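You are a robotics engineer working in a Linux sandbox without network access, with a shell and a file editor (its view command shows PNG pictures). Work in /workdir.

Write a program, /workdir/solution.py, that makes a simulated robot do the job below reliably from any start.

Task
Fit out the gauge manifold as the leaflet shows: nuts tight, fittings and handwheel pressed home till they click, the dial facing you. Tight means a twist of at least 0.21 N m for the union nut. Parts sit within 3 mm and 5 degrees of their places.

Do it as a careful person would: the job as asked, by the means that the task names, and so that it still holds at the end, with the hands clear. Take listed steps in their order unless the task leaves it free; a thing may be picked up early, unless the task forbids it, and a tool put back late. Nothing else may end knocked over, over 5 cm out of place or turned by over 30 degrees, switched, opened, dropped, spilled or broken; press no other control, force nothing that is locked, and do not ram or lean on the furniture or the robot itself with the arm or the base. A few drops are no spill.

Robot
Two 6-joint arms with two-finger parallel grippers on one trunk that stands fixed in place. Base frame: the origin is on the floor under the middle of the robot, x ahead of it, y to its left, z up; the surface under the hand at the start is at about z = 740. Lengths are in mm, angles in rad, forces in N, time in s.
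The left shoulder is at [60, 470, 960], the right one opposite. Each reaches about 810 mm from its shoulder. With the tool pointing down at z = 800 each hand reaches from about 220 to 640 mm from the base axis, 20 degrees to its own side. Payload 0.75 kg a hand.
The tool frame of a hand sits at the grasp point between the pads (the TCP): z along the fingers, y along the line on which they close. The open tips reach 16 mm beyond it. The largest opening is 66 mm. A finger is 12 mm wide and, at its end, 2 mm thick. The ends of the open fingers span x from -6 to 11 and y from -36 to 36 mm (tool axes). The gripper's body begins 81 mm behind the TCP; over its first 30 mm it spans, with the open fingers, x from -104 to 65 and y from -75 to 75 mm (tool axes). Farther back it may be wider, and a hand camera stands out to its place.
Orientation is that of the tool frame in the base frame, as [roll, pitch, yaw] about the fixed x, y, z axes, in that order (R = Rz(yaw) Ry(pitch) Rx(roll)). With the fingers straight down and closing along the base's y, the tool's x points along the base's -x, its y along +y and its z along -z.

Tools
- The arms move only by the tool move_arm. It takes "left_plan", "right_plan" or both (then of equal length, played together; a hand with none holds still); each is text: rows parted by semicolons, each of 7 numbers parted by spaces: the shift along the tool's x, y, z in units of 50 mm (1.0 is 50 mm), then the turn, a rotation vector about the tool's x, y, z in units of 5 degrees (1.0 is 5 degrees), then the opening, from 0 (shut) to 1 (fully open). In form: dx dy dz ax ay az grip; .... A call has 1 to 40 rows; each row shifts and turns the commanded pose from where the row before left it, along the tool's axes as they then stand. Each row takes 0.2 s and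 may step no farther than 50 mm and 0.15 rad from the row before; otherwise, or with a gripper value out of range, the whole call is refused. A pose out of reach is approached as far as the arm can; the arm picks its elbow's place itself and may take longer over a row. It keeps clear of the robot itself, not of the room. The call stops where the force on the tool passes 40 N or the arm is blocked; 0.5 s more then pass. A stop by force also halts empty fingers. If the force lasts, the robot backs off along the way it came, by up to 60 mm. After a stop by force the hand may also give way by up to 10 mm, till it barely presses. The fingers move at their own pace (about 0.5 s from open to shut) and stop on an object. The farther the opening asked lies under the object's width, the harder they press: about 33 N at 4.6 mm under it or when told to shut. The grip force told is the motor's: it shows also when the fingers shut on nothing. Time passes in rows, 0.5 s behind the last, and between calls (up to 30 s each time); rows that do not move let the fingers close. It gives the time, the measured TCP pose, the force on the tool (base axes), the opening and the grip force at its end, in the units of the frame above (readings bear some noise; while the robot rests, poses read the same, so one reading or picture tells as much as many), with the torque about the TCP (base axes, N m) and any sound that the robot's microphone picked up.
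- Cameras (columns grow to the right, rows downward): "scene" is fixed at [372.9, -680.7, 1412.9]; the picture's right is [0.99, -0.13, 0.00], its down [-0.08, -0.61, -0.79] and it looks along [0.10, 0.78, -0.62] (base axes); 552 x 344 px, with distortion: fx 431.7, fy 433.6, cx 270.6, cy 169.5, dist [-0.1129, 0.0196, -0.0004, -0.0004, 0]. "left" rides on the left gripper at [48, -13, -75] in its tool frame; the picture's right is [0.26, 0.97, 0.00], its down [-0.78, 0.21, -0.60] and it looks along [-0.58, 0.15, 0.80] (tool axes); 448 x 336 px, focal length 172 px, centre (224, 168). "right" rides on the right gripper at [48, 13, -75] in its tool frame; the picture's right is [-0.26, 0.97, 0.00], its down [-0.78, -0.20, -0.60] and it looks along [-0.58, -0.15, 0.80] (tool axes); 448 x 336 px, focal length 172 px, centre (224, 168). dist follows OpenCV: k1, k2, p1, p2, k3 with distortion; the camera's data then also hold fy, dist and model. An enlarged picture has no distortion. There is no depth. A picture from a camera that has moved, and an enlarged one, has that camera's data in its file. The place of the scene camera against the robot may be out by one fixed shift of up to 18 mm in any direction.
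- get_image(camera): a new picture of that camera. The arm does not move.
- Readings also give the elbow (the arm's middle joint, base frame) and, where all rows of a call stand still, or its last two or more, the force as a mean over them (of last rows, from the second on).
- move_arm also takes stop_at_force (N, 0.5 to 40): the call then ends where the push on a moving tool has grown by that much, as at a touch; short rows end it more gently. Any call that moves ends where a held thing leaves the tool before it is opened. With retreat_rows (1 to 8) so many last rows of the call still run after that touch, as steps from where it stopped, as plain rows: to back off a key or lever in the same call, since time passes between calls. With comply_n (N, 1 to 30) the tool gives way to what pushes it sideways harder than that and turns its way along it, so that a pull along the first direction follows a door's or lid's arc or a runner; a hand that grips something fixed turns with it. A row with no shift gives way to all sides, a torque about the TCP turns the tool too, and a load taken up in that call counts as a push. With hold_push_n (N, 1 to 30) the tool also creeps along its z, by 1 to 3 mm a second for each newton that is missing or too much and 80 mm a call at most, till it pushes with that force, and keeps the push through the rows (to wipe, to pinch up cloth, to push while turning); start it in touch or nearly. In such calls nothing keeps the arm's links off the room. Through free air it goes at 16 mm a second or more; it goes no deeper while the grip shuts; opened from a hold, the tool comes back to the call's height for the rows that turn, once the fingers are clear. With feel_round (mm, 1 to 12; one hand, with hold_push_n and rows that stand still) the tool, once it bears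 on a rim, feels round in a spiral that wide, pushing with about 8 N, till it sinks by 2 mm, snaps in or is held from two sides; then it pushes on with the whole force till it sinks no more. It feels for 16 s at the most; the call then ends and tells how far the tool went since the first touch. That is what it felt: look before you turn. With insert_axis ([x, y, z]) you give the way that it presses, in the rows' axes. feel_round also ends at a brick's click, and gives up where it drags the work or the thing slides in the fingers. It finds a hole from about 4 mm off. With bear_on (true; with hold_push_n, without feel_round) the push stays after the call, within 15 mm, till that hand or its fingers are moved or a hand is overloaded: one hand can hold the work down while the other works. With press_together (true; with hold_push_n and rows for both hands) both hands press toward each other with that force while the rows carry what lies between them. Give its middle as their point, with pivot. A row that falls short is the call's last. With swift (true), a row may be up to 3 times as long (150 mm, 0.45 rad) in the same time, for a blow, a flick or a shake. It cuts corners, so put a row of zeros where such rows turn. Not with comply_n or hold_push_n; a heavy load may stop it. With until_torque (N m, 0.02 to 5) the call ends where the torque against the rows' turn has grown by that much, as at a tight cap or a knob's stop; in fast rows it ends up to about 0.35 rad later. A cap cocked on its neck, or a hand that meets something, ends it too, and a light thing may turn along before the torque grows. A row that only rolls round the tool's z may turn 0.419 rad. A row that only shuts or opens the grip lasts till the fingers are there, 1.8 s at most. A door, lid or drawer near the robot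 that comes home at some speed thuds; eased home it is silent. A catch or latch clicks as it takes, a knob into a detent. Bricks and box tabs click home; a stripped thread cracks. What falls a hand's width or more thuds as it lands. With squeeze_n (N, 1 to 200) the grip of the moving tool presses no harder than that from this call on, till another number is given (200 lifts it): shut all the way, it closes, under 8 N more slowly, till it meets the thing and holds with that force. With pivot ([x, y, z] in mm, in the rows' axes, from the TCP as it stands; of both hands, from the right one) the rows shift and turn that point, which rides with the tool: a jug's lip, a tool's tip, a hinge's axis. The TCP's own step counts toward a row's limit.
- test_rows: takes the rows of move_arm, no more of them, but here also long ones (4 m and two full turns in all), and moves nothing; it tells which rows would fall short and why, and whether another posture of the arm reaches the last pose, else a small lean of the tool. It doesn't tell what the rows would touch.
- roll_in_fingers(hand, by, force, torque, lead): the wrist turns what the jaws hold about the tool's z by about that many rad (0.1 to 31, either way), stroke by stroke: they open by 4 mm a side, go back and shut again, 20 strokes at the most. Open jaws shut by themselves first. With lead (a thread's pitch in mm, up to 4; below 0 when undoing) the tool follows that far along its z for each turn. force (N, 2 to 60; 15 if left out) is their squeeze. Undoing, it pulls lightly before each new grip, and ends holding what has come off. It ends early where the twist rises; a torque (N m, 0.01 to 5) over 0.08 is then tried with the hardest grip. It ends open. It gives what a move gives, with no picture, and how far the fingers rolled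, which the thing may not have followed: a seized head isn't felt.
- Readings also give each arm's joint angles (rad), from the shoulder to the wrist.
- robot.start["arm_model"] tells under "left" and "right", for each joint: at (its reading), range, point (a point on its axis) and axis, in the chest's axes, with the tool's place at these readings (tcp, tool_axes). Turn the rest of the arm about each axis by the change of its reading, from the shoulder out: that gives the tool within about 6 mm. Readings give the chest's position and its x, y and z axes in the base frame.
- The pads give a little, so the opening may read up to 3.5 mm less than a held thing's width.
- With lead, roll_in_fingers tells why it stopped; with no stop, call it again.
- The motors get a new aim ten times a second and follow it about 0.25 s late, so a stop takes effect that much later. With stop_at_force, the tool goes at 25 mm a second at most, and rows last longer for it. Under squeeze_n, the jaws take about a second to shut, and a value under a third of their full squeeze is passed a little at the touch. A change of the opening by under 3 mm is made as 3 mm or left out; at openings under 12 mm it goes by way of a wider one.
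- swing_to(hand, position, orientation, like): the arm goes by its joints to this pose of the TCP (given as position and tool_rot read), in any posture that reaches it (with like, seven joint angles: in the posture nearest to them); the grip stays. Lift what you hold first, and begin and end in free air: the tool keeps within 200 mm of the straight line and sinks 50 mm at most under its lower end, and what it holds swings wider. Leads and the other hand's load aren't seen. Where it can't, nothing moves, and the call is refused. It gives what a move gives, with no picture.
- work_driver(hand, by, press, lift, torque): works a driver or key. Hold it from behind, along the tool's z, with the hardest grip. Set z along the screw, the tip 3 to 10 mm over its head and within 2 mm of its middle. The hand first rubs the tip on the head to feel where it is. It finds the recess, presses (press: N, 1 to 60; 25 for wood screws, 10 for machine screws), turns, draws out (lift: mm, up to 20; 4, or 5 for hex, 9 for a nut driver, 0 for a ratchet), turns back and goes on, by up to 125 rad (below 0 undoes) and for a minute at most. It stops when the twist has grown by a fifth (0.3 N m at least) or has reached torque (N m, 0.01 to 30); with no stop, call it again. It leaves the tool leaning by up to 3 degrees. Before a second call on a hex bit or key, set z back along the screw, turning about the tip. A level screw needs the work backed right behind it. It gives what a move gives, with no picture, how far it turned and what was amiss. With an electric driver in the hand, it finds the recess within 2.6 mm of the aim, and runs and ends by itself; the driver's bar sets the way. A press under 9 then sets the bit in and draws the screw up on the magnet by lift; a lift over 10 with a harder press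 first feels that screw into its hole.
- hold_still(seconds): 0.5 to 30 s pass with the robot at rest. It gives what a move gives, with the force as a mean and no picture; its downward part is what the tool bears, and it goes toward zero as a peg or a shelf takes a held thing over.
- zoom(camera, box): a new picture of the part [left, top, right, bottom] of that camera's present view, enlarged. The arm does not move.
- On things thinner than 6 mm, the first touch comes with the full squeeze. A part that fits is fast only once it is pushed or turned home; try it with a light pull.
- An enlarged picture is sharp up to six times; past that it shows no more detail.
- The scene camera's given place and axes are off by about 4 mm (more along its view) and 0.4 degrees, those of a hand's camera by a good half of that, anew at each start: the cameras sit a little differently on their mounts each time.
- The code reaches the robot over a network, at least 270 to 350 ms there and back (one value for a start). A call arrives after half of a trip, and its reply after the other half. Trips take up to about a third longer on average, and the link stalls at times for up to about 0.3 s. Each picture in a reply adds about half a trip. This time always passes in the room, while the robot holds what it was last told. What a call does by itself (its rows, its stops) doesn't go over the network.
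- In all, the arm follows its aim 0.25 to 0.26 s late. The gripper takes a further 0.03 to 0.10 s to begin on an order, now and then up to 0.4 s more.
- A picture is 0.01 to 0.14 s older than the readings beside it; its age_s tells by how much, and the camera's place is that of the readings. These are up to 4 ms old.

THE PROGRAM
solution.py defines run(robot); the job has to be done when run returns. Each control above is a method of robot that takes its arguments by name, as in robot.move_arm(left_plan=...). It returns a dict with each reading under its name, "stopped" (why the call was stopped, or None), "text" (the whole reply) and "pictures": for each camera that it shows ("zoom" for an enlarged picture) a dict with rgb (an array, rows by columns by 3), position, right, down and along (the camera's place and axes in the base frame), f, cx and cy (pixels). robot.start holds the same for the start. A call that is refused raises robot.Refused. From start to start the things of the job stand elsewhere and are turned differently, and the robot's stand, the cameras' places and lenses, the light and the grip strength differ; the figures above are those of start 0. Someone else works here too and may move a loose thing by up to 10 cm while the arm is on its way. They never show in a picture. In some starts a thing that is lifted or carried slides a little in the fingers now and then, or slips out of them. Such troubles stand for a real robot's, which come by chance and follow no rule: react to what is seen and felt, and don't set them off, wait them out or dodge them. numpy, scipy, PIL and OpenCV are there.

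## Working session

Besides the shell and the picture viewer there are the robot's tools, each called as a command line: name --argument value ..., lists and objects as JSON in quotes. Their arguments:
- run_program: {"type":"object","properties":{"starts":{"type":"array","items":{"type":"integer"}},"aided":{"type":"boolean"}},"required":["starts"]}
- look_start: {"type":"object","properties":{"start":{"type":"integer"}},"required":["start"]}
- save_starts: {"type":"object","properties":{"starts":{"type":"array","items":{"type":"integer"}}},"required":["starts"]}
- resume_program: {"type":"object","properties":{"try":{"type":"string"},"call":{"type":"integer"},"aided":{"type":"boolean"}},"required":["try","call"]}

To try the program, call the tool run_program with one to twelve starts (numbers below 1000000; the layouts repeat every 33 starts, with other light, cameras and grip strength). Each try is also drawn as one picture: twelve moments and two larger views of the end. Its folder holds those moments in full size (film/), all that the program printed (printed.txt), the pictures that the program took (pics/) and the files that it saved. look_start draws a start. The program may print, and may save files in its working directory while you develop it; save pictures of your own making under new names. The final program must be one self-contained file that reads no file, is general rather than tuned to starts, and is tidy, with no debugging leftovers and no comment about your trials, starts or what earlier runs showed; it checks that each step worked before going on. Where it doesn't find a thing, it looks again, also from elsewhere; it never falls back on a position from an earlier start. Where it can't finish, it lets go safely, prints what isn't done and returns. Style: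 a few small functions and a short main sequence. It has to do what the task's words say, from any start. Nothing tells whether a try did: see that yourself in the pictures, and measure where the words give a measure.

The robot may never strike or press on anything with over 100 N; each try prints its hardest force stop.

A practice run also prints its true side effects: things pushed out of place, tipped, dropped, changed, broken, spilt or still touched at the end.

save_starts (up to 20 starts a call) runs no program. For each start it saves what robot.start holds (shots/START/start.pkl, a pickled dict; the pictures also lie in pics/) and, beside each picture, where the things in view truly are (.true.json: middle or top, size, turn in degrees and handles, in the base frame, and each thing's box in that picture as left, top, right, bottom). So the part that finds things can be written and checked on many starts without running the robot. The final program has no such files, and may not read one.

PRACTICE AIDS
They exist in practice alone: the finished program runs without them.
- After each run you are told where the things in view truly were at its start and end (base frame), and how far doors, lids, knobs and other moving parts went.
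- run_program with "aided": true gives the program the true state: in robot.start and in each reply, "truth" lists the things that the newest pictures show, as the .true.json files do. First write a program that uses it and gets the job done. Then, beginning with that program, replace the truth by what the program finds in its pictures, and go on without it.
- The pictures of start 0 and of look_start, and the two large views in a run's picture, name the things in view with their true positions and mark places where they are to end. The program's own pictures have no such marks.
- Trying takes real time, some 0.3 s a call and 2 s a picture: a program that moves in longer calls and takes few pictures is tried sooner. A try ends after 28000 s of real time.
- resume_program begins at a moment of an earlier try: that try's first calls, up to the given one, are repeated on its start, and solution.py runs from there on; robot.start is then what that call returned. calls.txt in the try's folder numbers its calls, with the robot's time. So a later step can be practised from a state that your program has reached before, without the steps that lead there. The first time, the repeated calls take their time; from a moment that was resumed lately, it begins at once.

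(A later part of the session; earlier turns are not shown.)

```bash
cd /workdir/dev; cat src/00* src/10_geometry.py src/20_vision.py 2>/dev/null
```

```text
"""Fit out the gauge manifold: ferrules, union nuts, fittings, handwheel.

All places are in the manifold's frame (mm): the origin is on the bench under
the bar, x runs across it away from the robot, y along it and z up.  Each arm
calibrates itself in that frame from its own camera's pictures of the manifold.
"""
from contextlib import suppress
from dataclasses import dataclass
from functools import cache
from itertools import islice

import cv2
import numpy as np
from scipy.ndimage import gaussian_filter1d
from scipy.spatial.transform import Rotation

UP = np.array([0.0, 0.0, 1.0])
BENCH_Z = 740.0

# The manifold and its rack.
PORTS = {"dial": 120.0, "sensor": 54.0, "vent": -12.0, "hose": -78.0}
PORT_TOP, VALVE_Y, STEM_TOP = 56.0, -140.0, 62.0
FEET_Y = (87.0, -111.0)
RACK_X = 110.0
SLOTS = {"vent": -110.0, "dial": -40.0, "hose": 30.0, "sensor": 100.0}

# Each part as slices from its foot up: from, to, half sizes in x and y, radius.
SHAPES = {
    "ferrule": [(0, 12, 0, 0, 8)],
    "nut": [(0, 18.5, 0, 0, 16)],
    "handwheel": [(0, 14, 0, 0, 8), (14, 24, 0, 0, 16.5)],
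    "hose": [(0, 40, 0, 0, 6), (40, 52, 0, 0, 9), (52, 78, 0, 0, 7)],
    "vent": [(0, 40, 0, 0, 6), (40, 56, 0, 0, 11), (56, 70, 0, 0, 12.5)],
    "sensor": [(0, 40, 0, 0, 6), (40, 88, 0, 0, 15), (88, 96, 0, 0, 6)],
    "dial": [(0, 47, 0, 0, 7), (47, 96, 11, 17, 0), (54, 89, 11, 24.5, 0)],
}

# The arms.
UPPER_ARM, FOREARM, HAND, ELBOW_BEND = 305.87, 300.0, 199.8, 0.196
SHOULDERS = {"left": np.array([60.0, 470.0, 960.0]), "right": np.array([60.0, -470.0, 960.0])}
FULL_OPENING = 66.0
PAD_X, TIP_Z = 3.15, 16.0


class Failed(Exception):
    """A step could not be done."""


class Upset(Failed):
    """A move did not go as planned, but the step may be tried again."""


# ---------------------------------------------------------------- geometry

def vec(*values):
    return np.array(values, float)


def unit(v):
    return v / np.linalg.norm(v, axis=-1, keepdims=True)


def rot_z(a):
    c, s, o = np.cos(a), np.sin(a), 0.0 * a
    return np.array([[c, s, o], [-s, c, o], [o, o, o + 1]]).T


def rot_y(a):
    c, s, o = np.cos(a), np.sin(a), 0.0 * a
    return np.array([[c, o, -s], [o, o + 1, o], [s, o, c]]).T


def turn(rotvec):
    return Rotation.from_rotvec(rotvec).as_matrix()


def rotvec(R):
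    return Rotation.from_matrix(R).as_rotvec()


def attitude(yaw, tilt):
    """Tool axes: fingers down, leaning `tilt` degrees toward the heading `yaw`."""
    return rot_z(np.radians(yaw)) @ rot_y(np.pi - np.radians(tilt))


@dataclass
class Pose:
    """A place and axes, or a row of such."""
    p: np.ndarray
    R: np.ndarray

    def __matmul__(self, other):
        if isinstance(other, Pose):
            return Pose(self.p + (self.R @ other.p[..., None])[..., 0], self.R @ other.R)
        return (self.p[:, None] if self.p.ndim > 1 else self.p) + np.asarray(other, float) @ self.R.swapaxes(-1, -2)

    def __getitem__(self, which):
        return Pose(self.p[which], self.R[which])

    def inv(self):
        return Pose(-self.R.T @ self.p, self.R.T)

    def shifted(self, by):
        return Pose(self.p + by, self.R)

    def nudged(self, step):
        """Shifted by step[:3] and turned about its own origin by step[3:]."""
        return Pose(self.p + step[:3], turn(step[3:]) @ self.R)

    def minus(self, other):
        return np.r_[self.p - other.p, rotvec(self.R @ other.R.T)]

    def swung(self, centre, angle):
        """Turned about the upright line through `centre`."""
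        Q = rot_z(angle)
        return Pose(centre + Q @ (self.p - centre), Q @ self.R)


def upright(p, yaw=0.0):
    return Pose(np.array(p, float), rot_z(yaw))


def links(q):
    """Joint points, joint axes and tool pose, measured from the shoulder."""
    waist = rot_z(q[0])
    fore = waist @ rot_y(q[1] + q[2])
    rolled = fore @ rot_z(q[3])
    R = rolled @ rot_y(q[4]) @ rot_z(q[5])
    elbow = UPPER_ARM * (waist @ rot_y(q[1] + ELBOW_BEND))[:, 2]
    wrist = elbow + FOREARM * fore[:, 2]
    points = np.array([0 * UP, 0 * UP, elbow, wrist, wrist, wrist])
    axes = np.array([UP, waist[:, 1], waist[:, 1], fore[:, 2], rolled[:, 1], R[:, 2]])
    return points, axes, Pose(wrist + HAND * R[:, 2], R)


def forward(q):
    return links(q)[2]


def inverse(pose):
    """Joint angles for a tool pose measured from the shoulder."""
    x, y, z = (pose.p - HAND * pose.R[..., 2]).T
    bend = np.arccos(np.clip((x * x + y * y + z * z - UPPER_ARM ** 2 - FOREARM ** 2) / (2 * UPPER_ARM * FOREARM), -1, 1))
    lean = np.arctan2(np.hypot(x, y), z) - np.arctan2(FOREARM * np.sin(bend), UPPER_ARM + FOREARM * np.cos(bend))
    waist = np.arctan2(y, x)
    W = (rot_y(-lean - bend) @ rot_z(-waist) @ pose.R).T
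    return vec(waist, lean - ELBOW_BEND, bend + ELBOW_BEND, np.arctan2(W[2, 1], W[2, 0]),
               np.arccos(np.clip(W[2, 2], -1, 1)), np.arctan2(W[1, 2], -W[0, 2])).T


def jacobian(q, point):
    """How a point riding on the tool shifts, and the tool turns, with each joint."""
    points, axes, _ = links(q)
    return np.vstack([np.cross(axes, point - points).T, axes.T])


def solid(x, y, z0, z1, half_x=0.0, half_y=0.0, radius=0.0):
    """An upright box, cylinder or rounded box."""
    return vec(x, y, z0, z1, half_x, half_y, radius)


def beyond(a, b):
    """Signed distance to a corner, from those to its two faces."""
    return np.where((a > 0) & (b > 0), np.sqrt(a * a + b * b), np.maximum(a, b))


def distances(points, solids):
    """Signed distance from each point to each solid."""
    s, p = np.asarray(solids), points[..., None, :]
    side = beyond(np.abs(p[..., 0] - s[:, 0]) - s[:, 4], np.abs(p[..., 1] - s[:, 1]) - s[:, 5]) - s[:, 6]
    return beyond(side, np.maximum(s[:, 2] - p[..., 2], p[..., 2] - s[:, 3]))


def clearance(points, solids, enough=20.0):
    """The least distance from a cloud of points, or from each of several, to the solids, up to `enough`."""
    s, corners = np.asarray(solids), points.reshape(-1, 3)
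    half = s[:, 4:6] + s[:, 6:] + enough
    near = ((np.c_[s[:, :2] - half, s[:, 2] - enough] < corners.max(0))
            & (np.c_[s[:, :2] + half, s[:, 3] + enough] > corners.min(0))).all(1)
    return distances(points, s[near]).min((-2, -1), initial=enough)


def hidden(eye, points, solids):
    """Which points have a solid's bounding box between them and the eye."""
    s = np.asarray(solids)
    half = s[:, 4:6] + 0.9 * s[:, 6:] - 0.5
    low, high = np.c_[s[:, :2] - half, s[:, 2] + 0.5], np.c_[s[:, :2] + half, s[:, 3] - 0.5]
    start, way = points[:, None], (eye - points)[:, None] + 1e-9
    a, b = (low - start) / way, (high - start) / way
    enter, leave = np.minimum(a, b).max(-1), np.maximum(a, b).min(-1)
    return ((enter < leave) & (leave > 0) & (enter < 1)).any(1)


def fixture_solids():
    solids = [solid(0, -4.7, 10, 38, 18.5, 164), solid(0, 172, 10, 38, 15, 14),
              solid(0, VALVE_Y, 38, 50, radius=13), solid(0, VALVE_Y, 50, STEM_TOP, radius=4),
              solid(RACK_X, -5, 0, 25, 15, 130), solid(RACK_X, -5, 0, 6.5, 15, 148)]
    solids += [solid(0, y, 0, 10.5, 39, 10.5) for y in FEET_Y]
    solids += [solid(x, y, 10, 13.7, radius=5.8) for x in (-31, 31) for y in FEET_Y]
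    return solids + [solid(0, y, 38, PORT_TOP, radius=12.5) for y in PORTS.values()]


@dataclass(eq=False)
class Part:
    """A part, with its frame at the middle of its foot and z along its axis."""
    kind: str
    pose: Pose
    fitted: bool = False

    @property
    def foot(self):
        return self.pose.p

    @property
    def standing(self):
        return self.pose.R[2, 2] > 0.97

    @property
    def middle(self):
        return self.pose @ middle_of(self.kind)

    def solids(self):
        solids, square = [], abs(self.pose.R[0, 0]) > 0.98
        for z0, z1, half_x, half_y, radius in SHAPES[self.kind]:
            if self.standing:
                x, y, _ = self.pose @ (UP * (z0 + z1) / 2)
                size = (half_x, half_y, radius) if square else (0, 0, np.hypot(half_x, half_y) + radius)
                solids.append(solid(x, y, self.foot[2] + z0, self.foot[2] + z1, *size))
            else:
                thick = radius + half_x
                spine = lattice([0], np.linspace(-1, 1, 3 if half_y else 1) * max(half_y - thick, 0),
                                np.linspace(z0 + 4, z1 - 4, int((z1 - z0) / 10) + 1))
                solids += [solid(x, y, 0, z + thick, radius=thick) for x, y, z in self.pose @ spine]
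        return solids


def middle_of(kind):
    return UP * SHAPES[kind][-1][1] / 2


def ring(z, radius, count):
    a = np.arange(count) * 2 * np.pi / count
    return np.c_[radius * np.cos(a), radius * np.sin(a), np.full(count, z)]


@cache
def hull_points(kind):
    return np.concatenate([ring(z, radius, 10) if radius else lattice([-half_x, half_x], [-half_y, 0, half_y], [z])
                           for z0, z1, half_x, half_y, radius in SHAPES[kind] for z in np.linspace(z0, z1, 3)])


def finger_corners(width, side):
    """Cross-sections (level, corner, xyz) of one finger in the tool frame."""
    levels = [(TIP_Z, -1.7, 8.0, 0.0, 2.4), (-32, -20, 18.5, 4.7, 23), (-48, -29, 30, 6, 26), (-72, -20, 21, 6, 27)]
    return np.array([[(x, side * (width / 2 + y), z) for x, y in ((x0, y0), (x1, y0), (x1, y1), (x0, y1))]
                     for z, x0, x1, y0, y1 in levels])


def lattice(xs, ys, zs):
    return np.stack(np.meshgrid(xs, ys, zs), -1).reshape(-1, 3).astype(float)


@cache
def hand_points(width, side):
    """Points on the fingers, and on the gripper's body and camera, in the tool frame."""
    fingers = []
    for corners in (finger_corners(width, 1), finger_corners(width, -1)):
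        rings = np.concatenate([np.linspace(a, b, count)[:-1] for a, b, count in zip(corners, corners[1:], (10, 4, 4))])
        fingers.append(np.linspace(rings, np.roll(rings, 1, 1), 4)[:-1].reshape(-1, 3))
    across, camera = np.linspace(-75, 75, 13), -side * vec(2, 13, 24)
    body = [lattice([-18, 0, 18], across, [-75]), lattice([-26, 26], across, [-97]),
            lattice(np.linspace(-102, -38, 6), np.linspace(-24, 24, 5), [-94]),
            lattice([55], camera, [-71]), lattice([43, 67], camera, [-83]),
            lattice([25], [-25, 0, 25], np.arange(-112, -215, -12))]
    return np.concatenate(fingers), np.concatenate(body)


# ---------------------------------------------------------------- pictures

class Picture:
    """A pinhole picture, the pose of its camera and the pixels that the hand covers."""

    def __init__(self, data, pose=None):
        self.rgb = data["rgb"].astype(np.float32)
        self.f, self.centre = data["f"], vec(data["cx"], data["cy"]) - 0.5
        self.size = vec(*self.rgb.shape[1::-1])
        axes = turn(rotvec(np.column_stack([data["right"], data["down"], data["along"]])))
        self.pose = pose or Pose(np.array(data["position"], float), axes)
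        self.covered = np.zeros(self.rgb.shape[:2], np.uint8)
        grey = self.rgb.mean(2)
        self.grey = grey / np.clip(np.percentile(grey, 75), 60, None)
        red, green, blue = cv2.split(np.log(cv2.GaussianBlur(self.rgb, (0, 0), 0.7) + 15))
        self.colour = cv2.merge([0.3 * (red + green + blue), red - green, green - blue])

    def pixels(self, local):
        return self.centre + self.f * local[..., :2] / np.maximum(local[..., 2:], 1.0)

    def project(self, points):
        return self.pixels(self.pose.inv() @ points)

    def on_level(self, uv, z):
        """Where the ray through a pixel meets the height z."""
        ray = self.pose.R @ np.r_[(uv - self.centre) / self.f, 1.0]
        return self.pose.p + ray * (z - self.pose.p[2]) / min(ray[2], -1e-6)

    def paint(self, mask, points, border):
        """Mark in a mask the convex body that the points span."""
        hull = cv2.convexHull(self.project(points).clip(-1e4, 1e4).astype(np.int32))
        cv2.fillConvexPoly(mask, hull, 1)
        cv2.polylines(mask, [hull], True, 1, border)

    def shows(self, uv):
        inside = ((uv > 3) & (uv < self.size - 4)).all(-1)
        u, v = np.moveaxis(np.round(uv).clip(0, self.size - 1).astype(int), -1, 0)
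        return inside & (self.covered[v, u] == 0)


# An edge model is an array (sample, 3, xyz) of point, tangent and way to the brighter side.

def line(a, b, bright, count):
    a, b = vec(*a), vec(*b)
    points = a + (np.arange(count)[:, None] + 0.5) / count * (b - a)
    return np.stack(np.broadcast_arrays(points, unit(b - a), vec(*bright)), 1)


def circle(centre, radius, bright_outside, count=24):
    a = np.arange(count) * 2 * np.pi / count
    out = np.c_[np.cos(a), np.sin(a), 0 * a]
    return np.stack([vec(*centre) + radius * out, np.cross(UP, out), out if bright_outside else -out], 1)


def hexagon(centre, radius):
    corners = [centre + radius * vec(np.sin(a), np.cos(a), 0) for a in np.arange(7) * np.pi / 3]
    return np.concatenate([line(a, b, unit(centre - (a + b) / 2), 2) for a, b in zip(corners, corners[1:])])


def outline(a, b, out, z0, z1, eye, bright_outside, count):
    """The outline of an upright face from a to b: its foot if it faces the eye, else its top."""
    out = vec(*out, 0)
    z = z0 if (eye[:2] - a) @ out[:2] > 0 else z1
    return line((*a, z), (*b, z), out if bright_outside else -out, count)


def fixture_edges(eye):
    edges = [hexagon(vec(x, y, 13.7), 5.8) for x in (-31, 31) for y in FEET_Y]
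    edges += [hexagon(vec(RACK_X + 0.7, y, 6.7), 5.9) for y in (-144.8, 135.2)]
    for y in PORTS.values():
        edges += [circle((0, y, PORT_TOP), 8.77, True), circle((0, y, PORT_TOP), 11.73, False)]
    edges.append(outline((-15, -168.5), (15, -168.5), (0, -1), 9.6, 38.1, eye, False, 5))
    for s in (-1, 1):
        edges.append(outline((18.5 * s, -165), (18.5 * s, 155), (s, 0), 9.6, 38.1, eye, False, 30))
        x = RACK_X + 0.7 + 14.9 * s
        edges.append(outline((x, -130), (x, 120), (s, 0), 0, 25, eye, True, 24))
        for y in FEET_Y:
            edges.append(outline((39.2 * s, y - 8), (39.2 * s, y + 8), (s, 0), 0, 10.6, eye, True, 5))
            edges += [outline((22 * s, y + 10.5 * t), (38 * s, y + 10.5 * t), (0, t), 0, 10.6, eye, True, 5)
                      for t in (-1, 1)]
    return np.concatenate(edges)


def finger_edges(width):
    edges = []
    for s in (-1, 1):
        y = s * width / 2
        outer, back = vec(8.0, y + 2.4 * s, TIP_Z), vec(0.206, 0.425 * s, -1)
        inner, flank = vec(-1.7, y, TIP_Z), vec(-0.35, 0.096 * s, -1)
        edges += [line(outer + back, outer + 25 * back, (0, s, 1), 14),
                  line((7.0, y, TIP_Z), (-0.7, y, TIP_Z), (0, -s, 0), 10),
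                  line(inner + flank, inner + 40 * flank, (0, -s, 0), 14)]
    return np.concatenate(edges)


def project_edges(pic, edges, in_camera):
    """Pixels of the samples and their normals toward the brighter side."""
    points = edges[:, 0]
    uv = pic.pixels(in_camera @ points)
    along = pic.pixels(in_camera @ (points + 0.1 * edges[:, 1])) - uv
    bright = pic.pixels(in_camera @ (points + 0.1 * edges[:, 2])) - uv
    normal = unit(np.c_[-along[:, 1], along[:, 0]] + 1e-12)
    return uv, normal * np.sign((normal * bright).sum(1))[:, None]


def find_steps(image, uv, normal, reach):
    """Offset along each normal of the best step (dark to bright, or any change of colour), and its strength."""
    t = np.arange(-reach - 2, reach + 2.01, 0.5)
    at = (uv[:, None] + t[:, None] * normal[:, None]).astype(np.float32)
    profile = cv2.remap(image, at, None, cv2.INTER_LINEAR, borderMode=cv2.BORDER_REPLICATE)
    slope = 2 * gaussian_filter1d(profile, 1.6, axis=1, order=1, mode="nearest")
    if image.ndim == 3:
        slope = np.linalg.norm(slope, axis=2)
    peak = (slope >= np.roll(slope, 1, 1)) & (slope >= np.roll(slope, -1, 1)) & (np.abs(t) <= reach)
    merit = np.where(peak, slope * np.exp(-0.5 * (t / reach) ** 2), 0)
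    i, k = np.arange(len(uv)), merit.argmax(1).clip(1, len(t) - 2)
    before, top, after = slope[i, k - 1], slope[i, k], slope[i, k + 1]
    offset = t[k] + 0.25 * (before - after) / np.minimum(before - 2 * top + after, -1e-6)
    return offset, np.where(merit[i, k] > 0, top, 0)


PROBES = np.diag([1e-2] * 3 + [1e-4] * 3)


@dataclass
class Fit:
    pose: Pose
    information: np.ndarray
    found: int
    share: float

    @property
    def merit(self):
        return self.found * self.share ** 2


def align(pic, model, prior, spread, reach, start=None, thing=None):
    """Refine a pose until the model's edges lie on the picture's.

    model(pose) gives pairs of image and edges.  The pose is that of the edges'
    frame, or, where `thing` gives that frame, the pose of the camera.
    `spread` is the covariance of `prior`, `reach` the first search range in pixels.
    """
    pose, stiffness = start or prior, np.linalg.inv(spread)
    finest = 1.5 * np.sqrt(pic.f / 172)
    in_camera = (lambda x: x.inv() @ thing) if thing else (lambda x: pic.pose.inv() @ x)
    for reach in np.geomspace(max(reach, 1.5 * finest), finest, 5):
        points, normals, targets, weights = [], [], [], []
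        for image, edges in model(pose):
            uv, normal = project_edges(pic, edges, in_camera(pose))
            seen = pic.shows(uv)
            if not seen.any():
                return Fit(pose, np.zeros((6, 6)), 0, 0.0)
            offset, strength = find_steps(image, uv[seen], normal[seen], reach)
            points.append(edges[seen, 0])
            normals.append(normal[seen])
            targets.append(uv[seen] + offset[:, None] * normal[seen])
            weights.append(np.clip(strength / 0.05, 0, 1) * (strength > 0.012))
        points, normals, targets, weights = map(np.concatenate, (points, normals, targets, weights))

        def misfit(x):
            return ((pic.pixels(in_camera(x) @ points) - targets) * normals).sum(1)

        for _ in range(3):
            r = misfit(pose)
            J = np.array([(misfit(pose.nudged(d)) - r) / d.sum() for d in PROBES]).T
            w = weights ** 2 / (1 + (4 * r / reach) ** 2) / (0.4 * reach) ** 2
            information = J.T @ (w[:, None] * J)
            pose = pose.nudged(-np.linalg.solve(information + stiffness,
                                                J.T @ (w * r) + stiffness @ pose.minus(prior)))
    good = (weights > 0.25) & (np.abs(misfit(pose)) < 0.5 * finest)
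    return Fit(pose, information, int(good.sum()), good.sum() / max(len(good), 1))


def spread_of(shift, degrees):
    return np.diag(np.r_[np.broadcast_to(shift, 3), np.radians(np.broadcast_to(degrees, 3))] ** 2.0)


def edge_field(image, blur, floor):
    """Gradient directions of the image, fading out where it is flat."""
    smooth = cv2.GaussianBlur(image, (0, 0), blur)
    gradient = np.dstack([cv2.Sobel(smooth, cv2.CV_32F, 1, 0), cv2.Sobel(smooth, cv2.CV_32F, 0, 1)]) / 8
    return gradient / (np.linalg.norm(gradient, axis=2, keepdims=True) + floor)


def coarse_turns(pic, edges, degrees):
    """The few turns of the camera, within so many degrees, that best lay the edges on the picture."""
    field = edge_field(pic.grey, 1.6 * pic.f / 172, 0.012) * (pic.covered == 0)[..., None]
    _, normal = project_edges(pic, edges, pic.pose.inv())
    across, about = np.arange(-degrees, degrees + 0.1, 0.8), np.arange(-degrees, degrees + 0.1, 2.0) * 0.7
    turns = np.radians(np.stack(np.meshgrid(across, across, about), -1).reshape(-1, 3))
    local = pic.pose.inv() @ edges[:, 0]
    score = []
    for chunk in np.array_split(turns, len(turns) // 500 + 1):
        uv = pic.pixels(local @ turn(chunk))
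        u, v = np.moveaxis(np.round(uv).clip(0, pic.size - 1).astype(int), -1, 0)
        score.append((field[v, u] * normal).sum((1, 2)))
    score, best = np.concatenate(score), []
    for _ in range(4):
        best.append(turns[score.argmax()])
        score[np.linalg.norm((turns - best[-1]) * [1, 1, 0.5], axis=1) < np.radians(2)] = -np.inf
    return [Pose(pic.pose.p, pic.pose.R @ turn(t)) for t in best]


def locate_camera(pic, solids, spread):
    """Fit the camera's pose to the manifold in its picture; None if the manifold is not made out."""
    def model(pose):
        edges = fixture_edges(pose.p)
        return [(pic.grey, edges[~hidden(pose.p, edges[:, 0], solids)])]

    distance = np.linalg.norm(pic.pose.p - vec(0, np.clip(pic.pose.p[1], -150, 150), 40))
    doubt = np.sqrt(np.diag(spread)[3:].max()) + np.sqrt(np.diag(spread)[:3].max()) / distance
    if doubt > np.radians(1.2):
        starts, reach = coarse_turns(pic, model(pic.pose)[0][1], min(13, 3 * np.degrees(doubt))), 0.035
    else:
        starts, reach = [pic.pose], 2.5 * doubt
    fit = max((align(pic, model, pic.pose, spread, reach * pic.f, start, upright([0, 0, 0])) for start in starts),
              key=lambda fit: fit.merit)
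    return fit if fit.found >= (100 if len(starts) > 1 else 30) and fit.share > 0.55 else None


def colour_blobs(pic, channel):
    """Middles of the largest patches in which one colour channel clearly leads."""
    rgb = cv2.GaussianBlur(pic.rgb, (0, 0), 1)
    lead = (rgb[..., channel] + 10) / (np.delete(rgb, channel, 2).max(2) + 10)
    mask = (lead > (1.7, 1.25, 1.45)[channel]) & (pic.covered == 0)
    _, _, stats, middles = cv2.connectedComponentsWithStats(mask.astype(np.uint8))
    order = 1 + np.argsort(-stats[1:, cv2.CC_STAT_AREA])[:12]
    return [(middles[i], stats[i, cv2.CC_STAT_AREA]) for i in order]


def guess_manifold(pic):
    """Rough pose of the manifold in the base frame, from the red vent and the blue sensor in the rack."""
    def candidates(channel, height, face):
        for uv, area in colour_blobs(pic, channel):
            place = pic.on_level(uv, BENCH_Z + height)
            size = area * ((pic.pose.inv() @ place)[2] / pic.f) ** 2 / face
            if 0.25 < size < 2.5:
                yield place, abs(np.log(size))

    span, guesses = SLOTS["sensor"] - SLOTS["vent"], []
    for vent, vent_doubt in candidates(0, 68, 600):
        for sensor, sensor_doubt in candidates(2, 70, 1400):
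            way = sensor - vent
            stretch, heading = np.hypot(*way[:2]) / span, np.arctan2(-way[0], way[1])
            if 0.8 < stretch < 1.25 and abs(heading) < 0.8:
                middle = vec(*(vent + sensor)[:2] / 2, BENCH_Z)
                origin = middle - rot_z(heading) @ vec(RACK_X, SLOTS["vent"] + span / 2, 0)
                guesses.append((vent_doubt + sensor_doubt + 8 * abs(stretch - 1), Pose(origin, rot_z(heading))))
    return min(guesses, key=lambda guess: guess[0])[1] if guesses else None
```

```bash
cd /workdir/dev; cat src/25_parts.py src/30_arm.py
```

```text
# ---------------------------------------------------------------- seeing the parts

# Each part as a body of revolution: heights over its foot and radii; then the rings on its end faces.
STEM = [(0.5, 5.8), (39.8, 5.8)]
PROFILES = {
    "ferrule": ([(0, 7), (0.9, 8), (11, 8), (12, 7)], [(0, 6.1), (12, 6.1)]),
    "nut": ([(1, 16.2), (17.7, 15.95), (18.5, 15.5)], [(0.4, 12.3), (18.5, 7.5)]),
    "handwheel": ([(0.3, 7.6), (14.5, 7.6), (14.5, 15.8), (23, 15.8), (24, 15.05)], []),
    "hose": (STEM + [(39.8, 8.85), (52, 8.85), (55.3, 6.85), (63.4, 5.1), (63.4, 6.85), (71.4, 5.1), (71.4, 6.85),
                     (78.2, 4.7)], [(78.2, 3.7)]),
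    "vent": (STEM + [(39.8, 10.9), (56.3, 10.9), (56.3, 12.45), (69.4, 12.35)], []),
    "sensor": (STEM + [(39.8, 14), (49.4, 14), (49.4, 14.95), (84.8, 14.95), (87.9, 13), (87.9, 5.9), (95.8, 5.9)], []),
    "dial": (STEM, []),
}
DIAL_FACE = vec(-10.7, 0, 71.3)
FURTHER_BODIES = {
    "dial": [(Pose(DIAL_FACE, rot_y(np.pi / 2)), [(0, 22.5), (2, 24.6), (21, 24.6)], [])],
    "handwheel": [(upright(lobe), [(15.5, 5.5), (22.5, 5.5)], []) for lobe in ring(0, 12.3, 6)],
}

# Tilts of its axis in which each part can rest on the bench.
RESTS = {"ferrule": (0, 90), "nut": (0, 90, 180), "handwheel": (0, 60, 90, 180), "hose": (90,), "vent": (85,),
         "sensor": (90,), "dial": (90, -90)}


def resting(kind, tilt, heading, place):
    """The pose of a part that rests on the bench with its middle over a place."""
    R = rot_z(np.radians(heading)) @ rot_y(np.radians(tilt))
    return Pose(vec(*(place - R @ middle_of(kind))[:2], -(hull_points(kind) @ R[2]).min()), R)


def body_edges(profile, rings, eye):
    """Rings and outlines of a body of revolution, with the eye in its frame."""
    edges = [circle((0, 0, z), r, True, int(14 + 2 * r)) for z, r in profile + rings]
    for (z0, r0), (z1, r1) in zip(profile, profile[1:]):
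        if z1 - z0 > 5:
            level = (r0 + (r1 - r0) * (eye[2] - z0) / (z1 - z0)) / (np.hypot(*eye[:2]) + 1e-6)
            for side in (-1, 1) * int(abs(level) < 1):
                out = rot_z(np.arctan2(eye[1], eye[0]) + side * np.arccos(level))[:, 0]
                edges.append(line(r0 * out + z0 * UP, r1 * out + z1 * UP, out, int((z1 - z0) / 2.5)))
    return np.concatenate(edges)


def part_edges(kind, eye):
    """The edges of a part that an eye at this place in its frame can see."""
    edges, bodies = [], [(upright([0, 0, 0]), *PROFILES[kind])] + FURTHER_BODIES.get(kind, [])
    for frame, profile, rings in bodies:
        local = body_edges(profile, rings, frame.inv() @ eye) @ frame.R.T
        local[:, 0] += frame.p
        edges.append(local)
    edges = np.concatenate(edges)
    rays = edges[:, :1] + np.r_[0.1, 0.7, np.arange(2, 80, 2)][:, None] * unit(eye - edges[:, :1])
    for frame, profile, _ in bodies:
        local = frame.inv() @ rays
        inside = np.hypot(local[..., 0], local[..., 1]) < np.interp(local[..., 2], *np.transpose(profile), 0, 0) - 0.1
        edges, rays = edges[~inside.any(1)], rays[~inside.any(1)]
    return edges


def gradient_tensor(colour, blur, mask=1.0):
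    """Local power of the colour's gradient, and its part in one direction as a complex number of twice that angle."""
    gradient = (cv2.Sobel(colour, cv2.CV_32F, 1, 0) + 1j * cv2.Sobel(colour, cv2.CV_32F, 0, 1)) / 8
    doubled, power = mask * (gradient ** 2).sum(2), mask * (np.abs(gradient) ** 2).sum(2)
    real, imaginary, power = cv2.split(cv2.GaussianBlur(np.dstack([doubled.real, doubled.imag, power]), (0, 0), blur))
    return power, real + 1j * imaginary


def spread_in(frame, pose, shift, degrees):
    """The spread of a pose that rides on a frame which may shift along, and turn about, its own axes."""
    lever = np.kron(np.eye(2), frame.R)
    lever[:3, 3:] = np.cross(frame.R.T, pose.p - frame.p).T
    return lever @ spread_of(shift, degrees) @ lever.T


DRAWS = np.random.default_rng(0).normal(size=(2000, 6)) * np.linspace(0, 1, 2000)[:, None] ** 0.25 * 1.4


def best_draws(pic, field, edges, pose, guess, within, count):
    """Scores and poses of the best few, no two alike, of many poses that move the edges by about so many mm."""
    prior, stiffness = guess[0], np.linalg.inv(guess[1])
    scale = pic.f / np.linalg.norm(pose.p - pic.pose.p)
    centre, normal = project_edges(pic, edges, pic.pose.inv() @ pose)
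    J = np.array([((pic.project(pose.nudged(d) @ edges[:, 0]) - centre) * normal).sum(1) / d.sum() for d in PROBES])
    steps = DRAWS @ np.linalg.cholesky(np.linalg.inv(stiffness + J @ J.T / (len(edges) + 1) / (within * scale) ** 2)).T
    uv = pic.project(Pose(pose.p + steps[:, :3], turn(steps[:, 3:]) @ pose.R) @ edges[:, 0])
    u, v = np.moveaxis(np.round(uv).clip(0, pic.size - 1).astype(int), -1, 0)
    off = steps + pose.minus(prior)
    score = ((field[v, u] * (normal @ [1, -1j]) ** 2).real * pic.shows(uv)).sum(1) - 0.6 * (off @ stiffness * off).sum(1)
    for _ in range(count):
        best = score.argmax()
        yield score[best], pose.nudged(steps[best]), guess
        score[np.abs(uv - uv[best]).max((1, 2), initial=0) < min(within, 2) * scale] = -np.inf


def locate_part(pic, kind, guesses, solids=None):
    """Fit a part's pose to the picture, searching ever more finely round each guess (a pose and its spread)."""
    def model(pose):
        edges = part_edges(kind, pose.inv() @ pic.pose.p)
        if solids is not None:
            edges = edges[~hidden(pic.pose.p, pose @ edges[:, 0], solids)]
        return [(pic.colour, edges)]

    scale = pic.f / np.linalg.norm(guesses[0][0].p - pic.pose.p)
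    tracks = [(0, guess[0], guess) for guess in guesses]
    for blur, within, branches, kept in ((1.1, np.inf, 4, 10), (0.45, 0.8, 3, 6), (0.2, 0.35, 1, 3)):
        power, directed = gradient_tensor(pic.colour, max(1.0, blur * scale))
        field = directed / (power + 0.012 ** 2 / blur)
        tracks = [draw for _, pose, guess in tracks
                  for draw in best_draws(pic, field, model(pose)[0][1], pose, guess, within, branches)]
        tracks = sorted(tracks, key=lambda track: -track[0])[:kept]
    return max((align(pic, model, *guess, 0.5 * scale, pose) for _, pose, guess in tracks), key=lambda fit: fit.merit)


def spin_doubt(kind, for_dial=0.1):
    """By how many degrees to vary a part's turn about its own axis, which shows only in some kinds."""
    return {"handwheel": 20, "dial": for_dial}.get(kind, 0.1)


def rest_guesses(kind, tilt, spot):
    """Guesses of a part's pose in one of its rests, with some bit of it seen at a spot."""
    if tilt % 180 == 0:
        size = SHAPES[kind][-1][-1]
        return [(resting(kind, tilt, 0, spot), spread_of([0.6 * size, 0.6 * size, 1], [0.5, 0.5, spin_doubt(kind)]))]
    shift = [0.6 * middle_of(kind)[2] + 4, 8, 4]
    poses = [(resting(kind, tilt, heading, spot), upright(spot, np.radians(heading))) for heading in range(0, 360, 20)]
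    return [(pose, spread_in(frame, pose, shift, [1, 4, 7])) for pose, frame in poses]


def strange_spots(pic, solids):
    """Pixels where the picture shows something on the plain bench that is not known, the clearest first."""
    known = pic.covered.copy()
    for x, y, z0, z1, half_x, half_y, radius in solids:
        corners = lattice([x - half_x, x + half_x], [y - half_y, y + half_y], [z0, z1 + 1])
        pic.paint(known, (corners[:, None] + ring(0, radius + 1.5, 12)).reshape(-1, 3), 4)
    power, directed = gradient_tensor(pic.colour, 3, known == 0)
    cornered = np.sqrt(np.maximum(power - np.abs(directed), 0))
    v, u = np.nonzero((cornered == cv2.dilate(cornered, np.ones((11, 11)))) & (cornered > 0.018))
    return np.c_[u, v][np.argsort(-cornered[v, u])]


def in_view(pic, camera, points, solids):
    """Which points a picture like this one would show well from another pose of the camera."""
    local = camera.inv() @ points
    seen = pic.shows(pic.pixels(local)) & (np.linalg.norm(local, axis=1) < 420) & (local[:, 2] > 100)
    seen[seen] = ~hidden(camera.p, points[seen], solids)
    return seen


def looks_right(pic, part):
    """Whether the picture's colour where a part was fitted goes with its kind and the side it has up."""
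    def colour_within(points):
        patch = np.zeros_like(pic.covered)
        pic.paint(patch, part.pose @ points, 1)
        return np.median(pic.colour[patch > pic.covered], 0) if (patch > pic.covered).any() else np.zeros(3)

    if part.kind == "dial":
        face_up = part.pose.R[2, 0] < 0
        face = DIAL_FACE + ring(0 if face_up else 21, 16, 8) @ rot_y(np.pi / 2).T
        return (colour_within(face)[0] > np.median(pic.colour[..., 0]) - 0.3) == face_up
    _, redness, yellowness = colour_within(hull_points(part.kind)[-30:])
    by_colour = "handwheel" if redness < -0.22 else "nut" if redness + yellowness > 0.4 else "ferrule"
    return part.kind in (by_colour, *SLOTS)


# ---------------------------------------------------------------- the arms

READING_NOISE = spread_of(0.35, 0.08)
ENCODER_STEP = 2 * np.pi / 4096
JOINT_PLAY = np.radians([0.1, 1.15, 0.25, 0.1, 0.1, 0.17])
JOINT_STIFFNESS = 1000 * vec(43, 265, 227, 10.4, 37, 10.4)
JOINT_SAG = np.radians([0.0, 0.8, -0.1, 0.0, 0.25, 0.0])
PAD = vec(PAD_X, 0, 11)


def by_joints(start, end):
    count = int(np.abs((end - start) / [0.05, 0.05, 0.08, 0.1, 0.1, 0.12]).max()) + 1
    return list(np.linspace(start, end, count + 1)[1:])


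class Arm:
    """One arm with its calibration, its camera and what is known of its joints' friction.

    The calibration holds the shoulder's place (3), the joints' zero errors (6)
    and the error of the camera's mount (6).
    """

    def __init__(self, robot, name):
        self.robot, self.name = robot, name
        self.side = 1 if name == "left" else -1
        self.take(robot.start)
        self.aim, self.unloaded, self.opening = self.q, self.q, FULL_OPENING
        self.sag, self.play, self.sense = JOINT_SAG.copy(), JOINT_PLAY.copy(), np.zeros(6)
        self.mount = self.read.inv() @ Picture(robot.start["pictures"][name]).pose
        self.mount_spread = spread_of(2.5, 0.3)
        self.place_in(upright([0, 0, 0]))
        self.held = self.grasp = None

    def take(self, reply):
        self.reply = reply
        self.read = Pose(vec(*reply[self.name + "_position"]),
                         Rotation.from_euler("xyz", reply[self.name + "_tool_rot"]).as_matrix())
        coarse = np.delete(reply[self.name + "_joint angles"], 2) * [-self.side, 1, 1, -self.side, 1, -self.side]
        tool = forward(coarse)
        J = jacobian(coarse, tool.p)
        miss = self.read.shifted(-SHOULDERS[self.name]).minus(tool)
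        self.q = coarse + ENCODER_STEP ** 2 / 12 * J.T @ np.linalg.solve(
            ENCODER_STEP ** 2 / 12 * J @ J.T + spread_of(0.25, 0.05), miss)
        self.width = reply[self.name + "_grip_width"]
        return reply

    # Calibration.

    def place_in(self, manifold):
        """Begin the calibration anew from a rough pose of the manifold in the base frame."""
        self.sightings = []
        self.first = np.r_[manifold.inv() @ SHOULDERS[self.name], -rotvec(manifold.R)[2], np.zeros(11)]
        self.calibration = self.first.copy()
        self.first_spread = np.diag(np.r_[18, 18, 5, np.radians([2.5, 1, 1, 3, 2, 3]), np.zeros(6)] ** 2)
        self.first_spread[9:, 9:] = self.mount_spread
        self.spread = self.first_spread

    @property
    def shoulder(self):
        return self.calibration[:3]

    @property
    def eye(self):
        """The camera's pose in the tool frame."""
        return self.mount.nudged(self.calibration[9:])

    def tool_at(self, q):
        return forward(q + self.calibration[3:9]).shifted(self.shoulder)

    @property
    def pose(self):
        return self.tool_at(self.q)

    def joints_for(self, pose):
        return inverse(pose.shifted(-self.shoulder)) - self.calibration[3:9]

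    def camera_at(self, q):
        """The camera's pose and its derivative by the calibration."""
        tool = self.tool_at(q)
        camera = tool @ self.eye
        joints = jacobian(q + self.calibration[3:9], camera.p - self.shoulder)
        return camera, np.hstack([np.eye(6)[:, :3], joints, np.kron(np.eye(2), tool.R)])

    def learn(self, fit):
        """Add a sighting of the manifold and solve the calibration again."""
        weight = np.linalg.solve(np.eye(6) + fit.information @ READING_NOISE, fit.information)
        self.sightings.append((self.q, fit.pose, weight))
        stiffness = np.linalg.inv(self.first_spread)
        for _ in range(3 if len(self.sightings) < 6 else 1):
            normal, pull = stiffness.copy(), stiffness @ (self.first - self.calibration)
            for q, seen, weight in self.sightings:
                camera, J = self.camera_at(q)
                miss = seen.minus(camera)
                trust = 1.0 if len(self.sightings) < 6 else 1 / (1 + miss @ weight @ miss / 30)
                normal += trust * J.T @ weight @ J
                pull += trust * J.T @ weight @ miss
            self.spread = np.linalg.inv(normal)
            self.calibration = self.calibration + self.spread @ pull

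    def measure_mount(self):
        """Find the camera's place on the hand from the open fingertips in its picture."""
        reply = self.robot.zoom(camera=self.name, box=[144, 92, 304, 212])
        pic = Picture(reply["pictures"]["zoom"], self.mount)
        edges, tool = finger_edges(self.width), upright([0, 0, 0])
        dark = np.minimum(pic.rgb.mean(2), 70) / 130
        rough = align(pic, lambda _: [(dark, edges)], self.mount, self.mount_spread, 30, thing=tool)
        fit = align(pic, lambda _: [(pic.grey, edges)], self.mount, self.mount_spread, 5, rough.pose, tool)
        if fit.share < 0.75:
            return False
        self.mount = fit.pose
        self.mount_spread = np.linalg.inv(fit.information + np.linalg.inv(self.mount_spread)) + spread_of(0.15, 0.02)
        return True

    # Pictures.

    def picture(self, around=None, radius=0.0):
        """The whole view, or an enlarged one of a ball of that radius round a place."""
        camera = self.pose @ self.eye
        if around is None:
            data = self.robot.get_image(camera=self.name)["pictures"][self.name]
        else:
            view = self.robot.start["pictures"][self.name]
            local, size = camera.inv() @ around, vec(*view["rgb"].shape[1::-1])
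            half = size / size[1] * np.clip(view["f"] * radius / local[2], size[1] / 12, size[1] / 2.1)
            middle = np.clip(vec(view["cx"], view["cy"]) + view["f"] * local[:2] / local[2], half, size - half)
            box = [int(v) for v in np.r_[middle - half, middle + half]]
            data = self.robot.zoom(camera=self.name, box=box)["pictures"]["zoom"]
        pic = Picture(data, camera)
        for side in (-1, 1):
            corners = self.pose @ finger_corners(self.width, side)
            pic.paint(pic.covered, corners[:2].reshape(-1, 3), 7)
            pic.paint(pic.covered, corners[1:].reshape(-1, 3), 7)
        return pic

    def sight(self, pic, solids):
        """Correct the picture's pose and the calibration by the manifold, if that is in view."""
        _, J = self.camera_at(self.q)
        fit = locate_camera(pic, solids, J @ self.spread @ J.T + READING_NOISE)
        if fit:
            self.learn(fit)
            pic.pose = fit.pose
        return fit

    def look_in_hand(self):
        """Measure how the held part sits between the fingers."""
        kind, pose = self.held.kind, self.pose @ self.grasp
        pic = self.picture(pose @ middle_of(kind), middle_of(kind)[2] + 17)
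        spin = spread_in(pose, pose, 0.01, [0.01, 0.01, spin_doubt(kind)])
        for slide, pivot in ((2.5, 3), (7, 9)):
            spread = spread_in(self.pose @ upright(PAD), pose, [slide, 0.5, slide], [1.2, pivot, 1.2]) + spin
            fit = locate_part(pic, kind, [(pose, spread)])
            if fit.found >= 25 and fit.share > 0.7:
                self.grasp = self.pose.inv() @ fit.pose
                return

    # Motion.

    def rows_through(self, aims):
        """Rows that lead the commanded pose through these joint angles."""
        rows = []
        for aim in aims:
            start, end = forward(self.aim), forward(aim)
            step = end.minus(start)
            count = int(max(np.linalg.norm(step[:3]) / 48, np.linalg.norm(step[3:]) / 0.145)) + 1
            for k in range(count):
                R = start.nudged(step * k / count).R
                rows.append(np.r_[R.T @ step[:3] / 50, np.degrees(R.T @ step[3:]) / 5] / count)
            self.aim = aim
        return rows

    def play_rows(self, rows, **options):
        for at in range(0, len(rows), 40):
            plan = "; ".join(" ".join(f"{v:.5f}" for v in (*row, self.opening / FULL_OPENING))
                             for row in rows[at:at + 40])
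            reply = self.take(self.robot.move_arm(**{self.name + "_plan": plan}, **options))
            if reply["stopped"] or "out of reach" in reply["text"]:
                self.aim = self.unloaded = self.q
                if options and "torque" in (reply["stopped"] or ""):
                    break
                raise Upset(reply["stopped"] or "a pose was out of reach")
        return self.reply

    def drive(self, path, push=None, **options):
        """Lead the joints along a path, aiming beyond it by their friction and sag.

        With `push`, the tool is in touch with something and presses down with that force.
        """
        aims, last, moved = [], self.q, False
        for q in path:
            moves = np.abs(q - last) > np.radians(0.015)
            sense = np.where(moves, np.sign(q - last), self.sense * 0.3)
            self.unloaded = np.where(moves, q - self.sag, self.unloaded - self.sense * self.play) + sense * self.play
            aims.append(self.unloaded - (push or 0) * jacobian(q, forward(q).p)[2] / JOINT_STIFFNESS)
            self.sense, last, moved = sense, q, moves
        reply = self.play_rows(self.rows_through(aims) + [np.zeros(6)], **options)
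        if push is None and not reply["stopped"]:
            self.sag = (self.sag + 0.5 * moved * (self.q - last)).clip(JOINT_SAG - 0.04, JOINT_SAG + 0.04)
        if self.held and not self.holding:
            raise Upset(f"the {self.held.kind} slipped out")
        return reply

    def step_to(self, goal, point, level):
        """Joint angles that bring a point of the tool to its place in the goal pose, or just over it if `level`.

        The waist and the wrist's pitch make the fine corrections, as they have the least friction.
        """
        miss = goal @ point - self.pose @ point
        J = jacobian(self.q + self.calibration[3:9], self.pose @ point - self.shoulder)[:3]
        step = self.joints_for(goal.shifted(-UP * miss[2] * level)) - self.q
        step *= np.abs(step) > np.radians([np.inf, np.inf, 1.2, 0.5, np.inf, 0.7])
        fine = [0, 4] if level else [0, 4, 1]
        step[fine] = np.linalg.solve(J[:len(fine), fine], (miss - J @ step)[:len(fine)])
        return self.q + step

    def settle(self, goal, point, tolerance):
        """Bring a point of the tool exactly over its place in the goal pose; tell how far off it is."""
        for _ in range(10):
            miss = goal @ point - self.pose @ point
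            if np.hypot(*miss[:2]) < tolerance and miss[2] > -1.2:
                break
            self.drive([self.step_to(goal, point, level=miss[2] > -1.2)])
        return goal @ point - self.pose @ point

    def press(self, goal, point, force, sink=1.0):
        """Push a point of the tool a step down (or pull it up) the line over its place in the goal pose.

        Tells its height over that place.
        """
        height = (self.pose @ point - goal @ point)[2]
        self.drive([self.step_to(goal.shifted(UP * (height - sink)), point, level=False)], push=force)
        return (self.pose @ point - goal @ point)[2]

    def lower(self, goal, point, tolerance, way=UP):
        """Come down to a pose in stages, keeping a point of the tool on the line that leads there."""
        for _ in range(6):
            if (height := (self.pose @ point - goal @ point) @ way) > 6:
                self.go(goal.shifted(way * max(3, height - 14)), step=5)
        return self.settle(goal, point, tolerance)

    def ease(self):
        """Stop pushing."""
        self.drive([self.q], push=0)

    @property
    def holding(self):
        return self.width > 8 and self.opening == 0

    @property
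    def twist(self):
        """The torque with which the wrist turns a thing clockwise about the vertical."""
        return vec(*self.reply[self.name + "_ft_torque"]) @ self.read.R[:, 2] / self.read.R[2, 2]

    def straight(self, goal, step=30.0, start=None):
        """Joint angles along the straight line to a pose."""
        start = start or self.pose
        way = goal.minus(start)
        count = int(max(np.linalg.norm(way[:3]) / step, np.linalg.norm(way[3:]) / 0.11)) + 1
        return [self.joints_for(start.nudged(way * k / count)) for k in range(1, count + 1)]

    def go(self, goal, step=30.0):
        self.drive(self.straight(goal, step))

    def swing(self, goal):
        """Go by the joints, in free air."""
        self.drive(by_joints(self.q, self.joints_for(goal)))

    def swing_exactly(self, goal):
        """Swing to a pose given outright, so that the commanded pose is known from here on."""
        q = self.joints_for(goal)
        tool = forward(q).shifted(SHOULDERS[self.name])
        self.take(self.robot.swing_to(hand=self.name, position=tool.p.tolist(),
                                      orientation=Rotation.from_matrix(tool.R).as_euler("xyz").tolist()))
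        self.aim = self.unloaded = self.q if self.reply["stopped"] else q

    def grip(self, opening):
        self.opening = opening
        self.play_rows([np.zeros(6)] * 2)

    def stretch(self, pose):
        """Distance from the shoulder to the wrist."""
        return np.linalg.norm(pose.p - HAND * pose.R[..., 2] - self.shoulder, axis=-1)

    def within_reach(self, pose, limit=595.0):
        """The pose, drawn in toward the shoulder if it lies too far out."""
        w = pose.p - HAND * pose.R[:, 2] - self.shoulder
        excess = np.hypot(*w[:2]) - np.sqrt(limit ** 2 - w[2] ** 2)
        return pose.shifted(-max(excess, 0) * unit(w * [1, 1, 0]))

    def heading_to(self, place):
        return np.degrees(np.arctan2(*(place - self.shoulder)[1::-1]))
```

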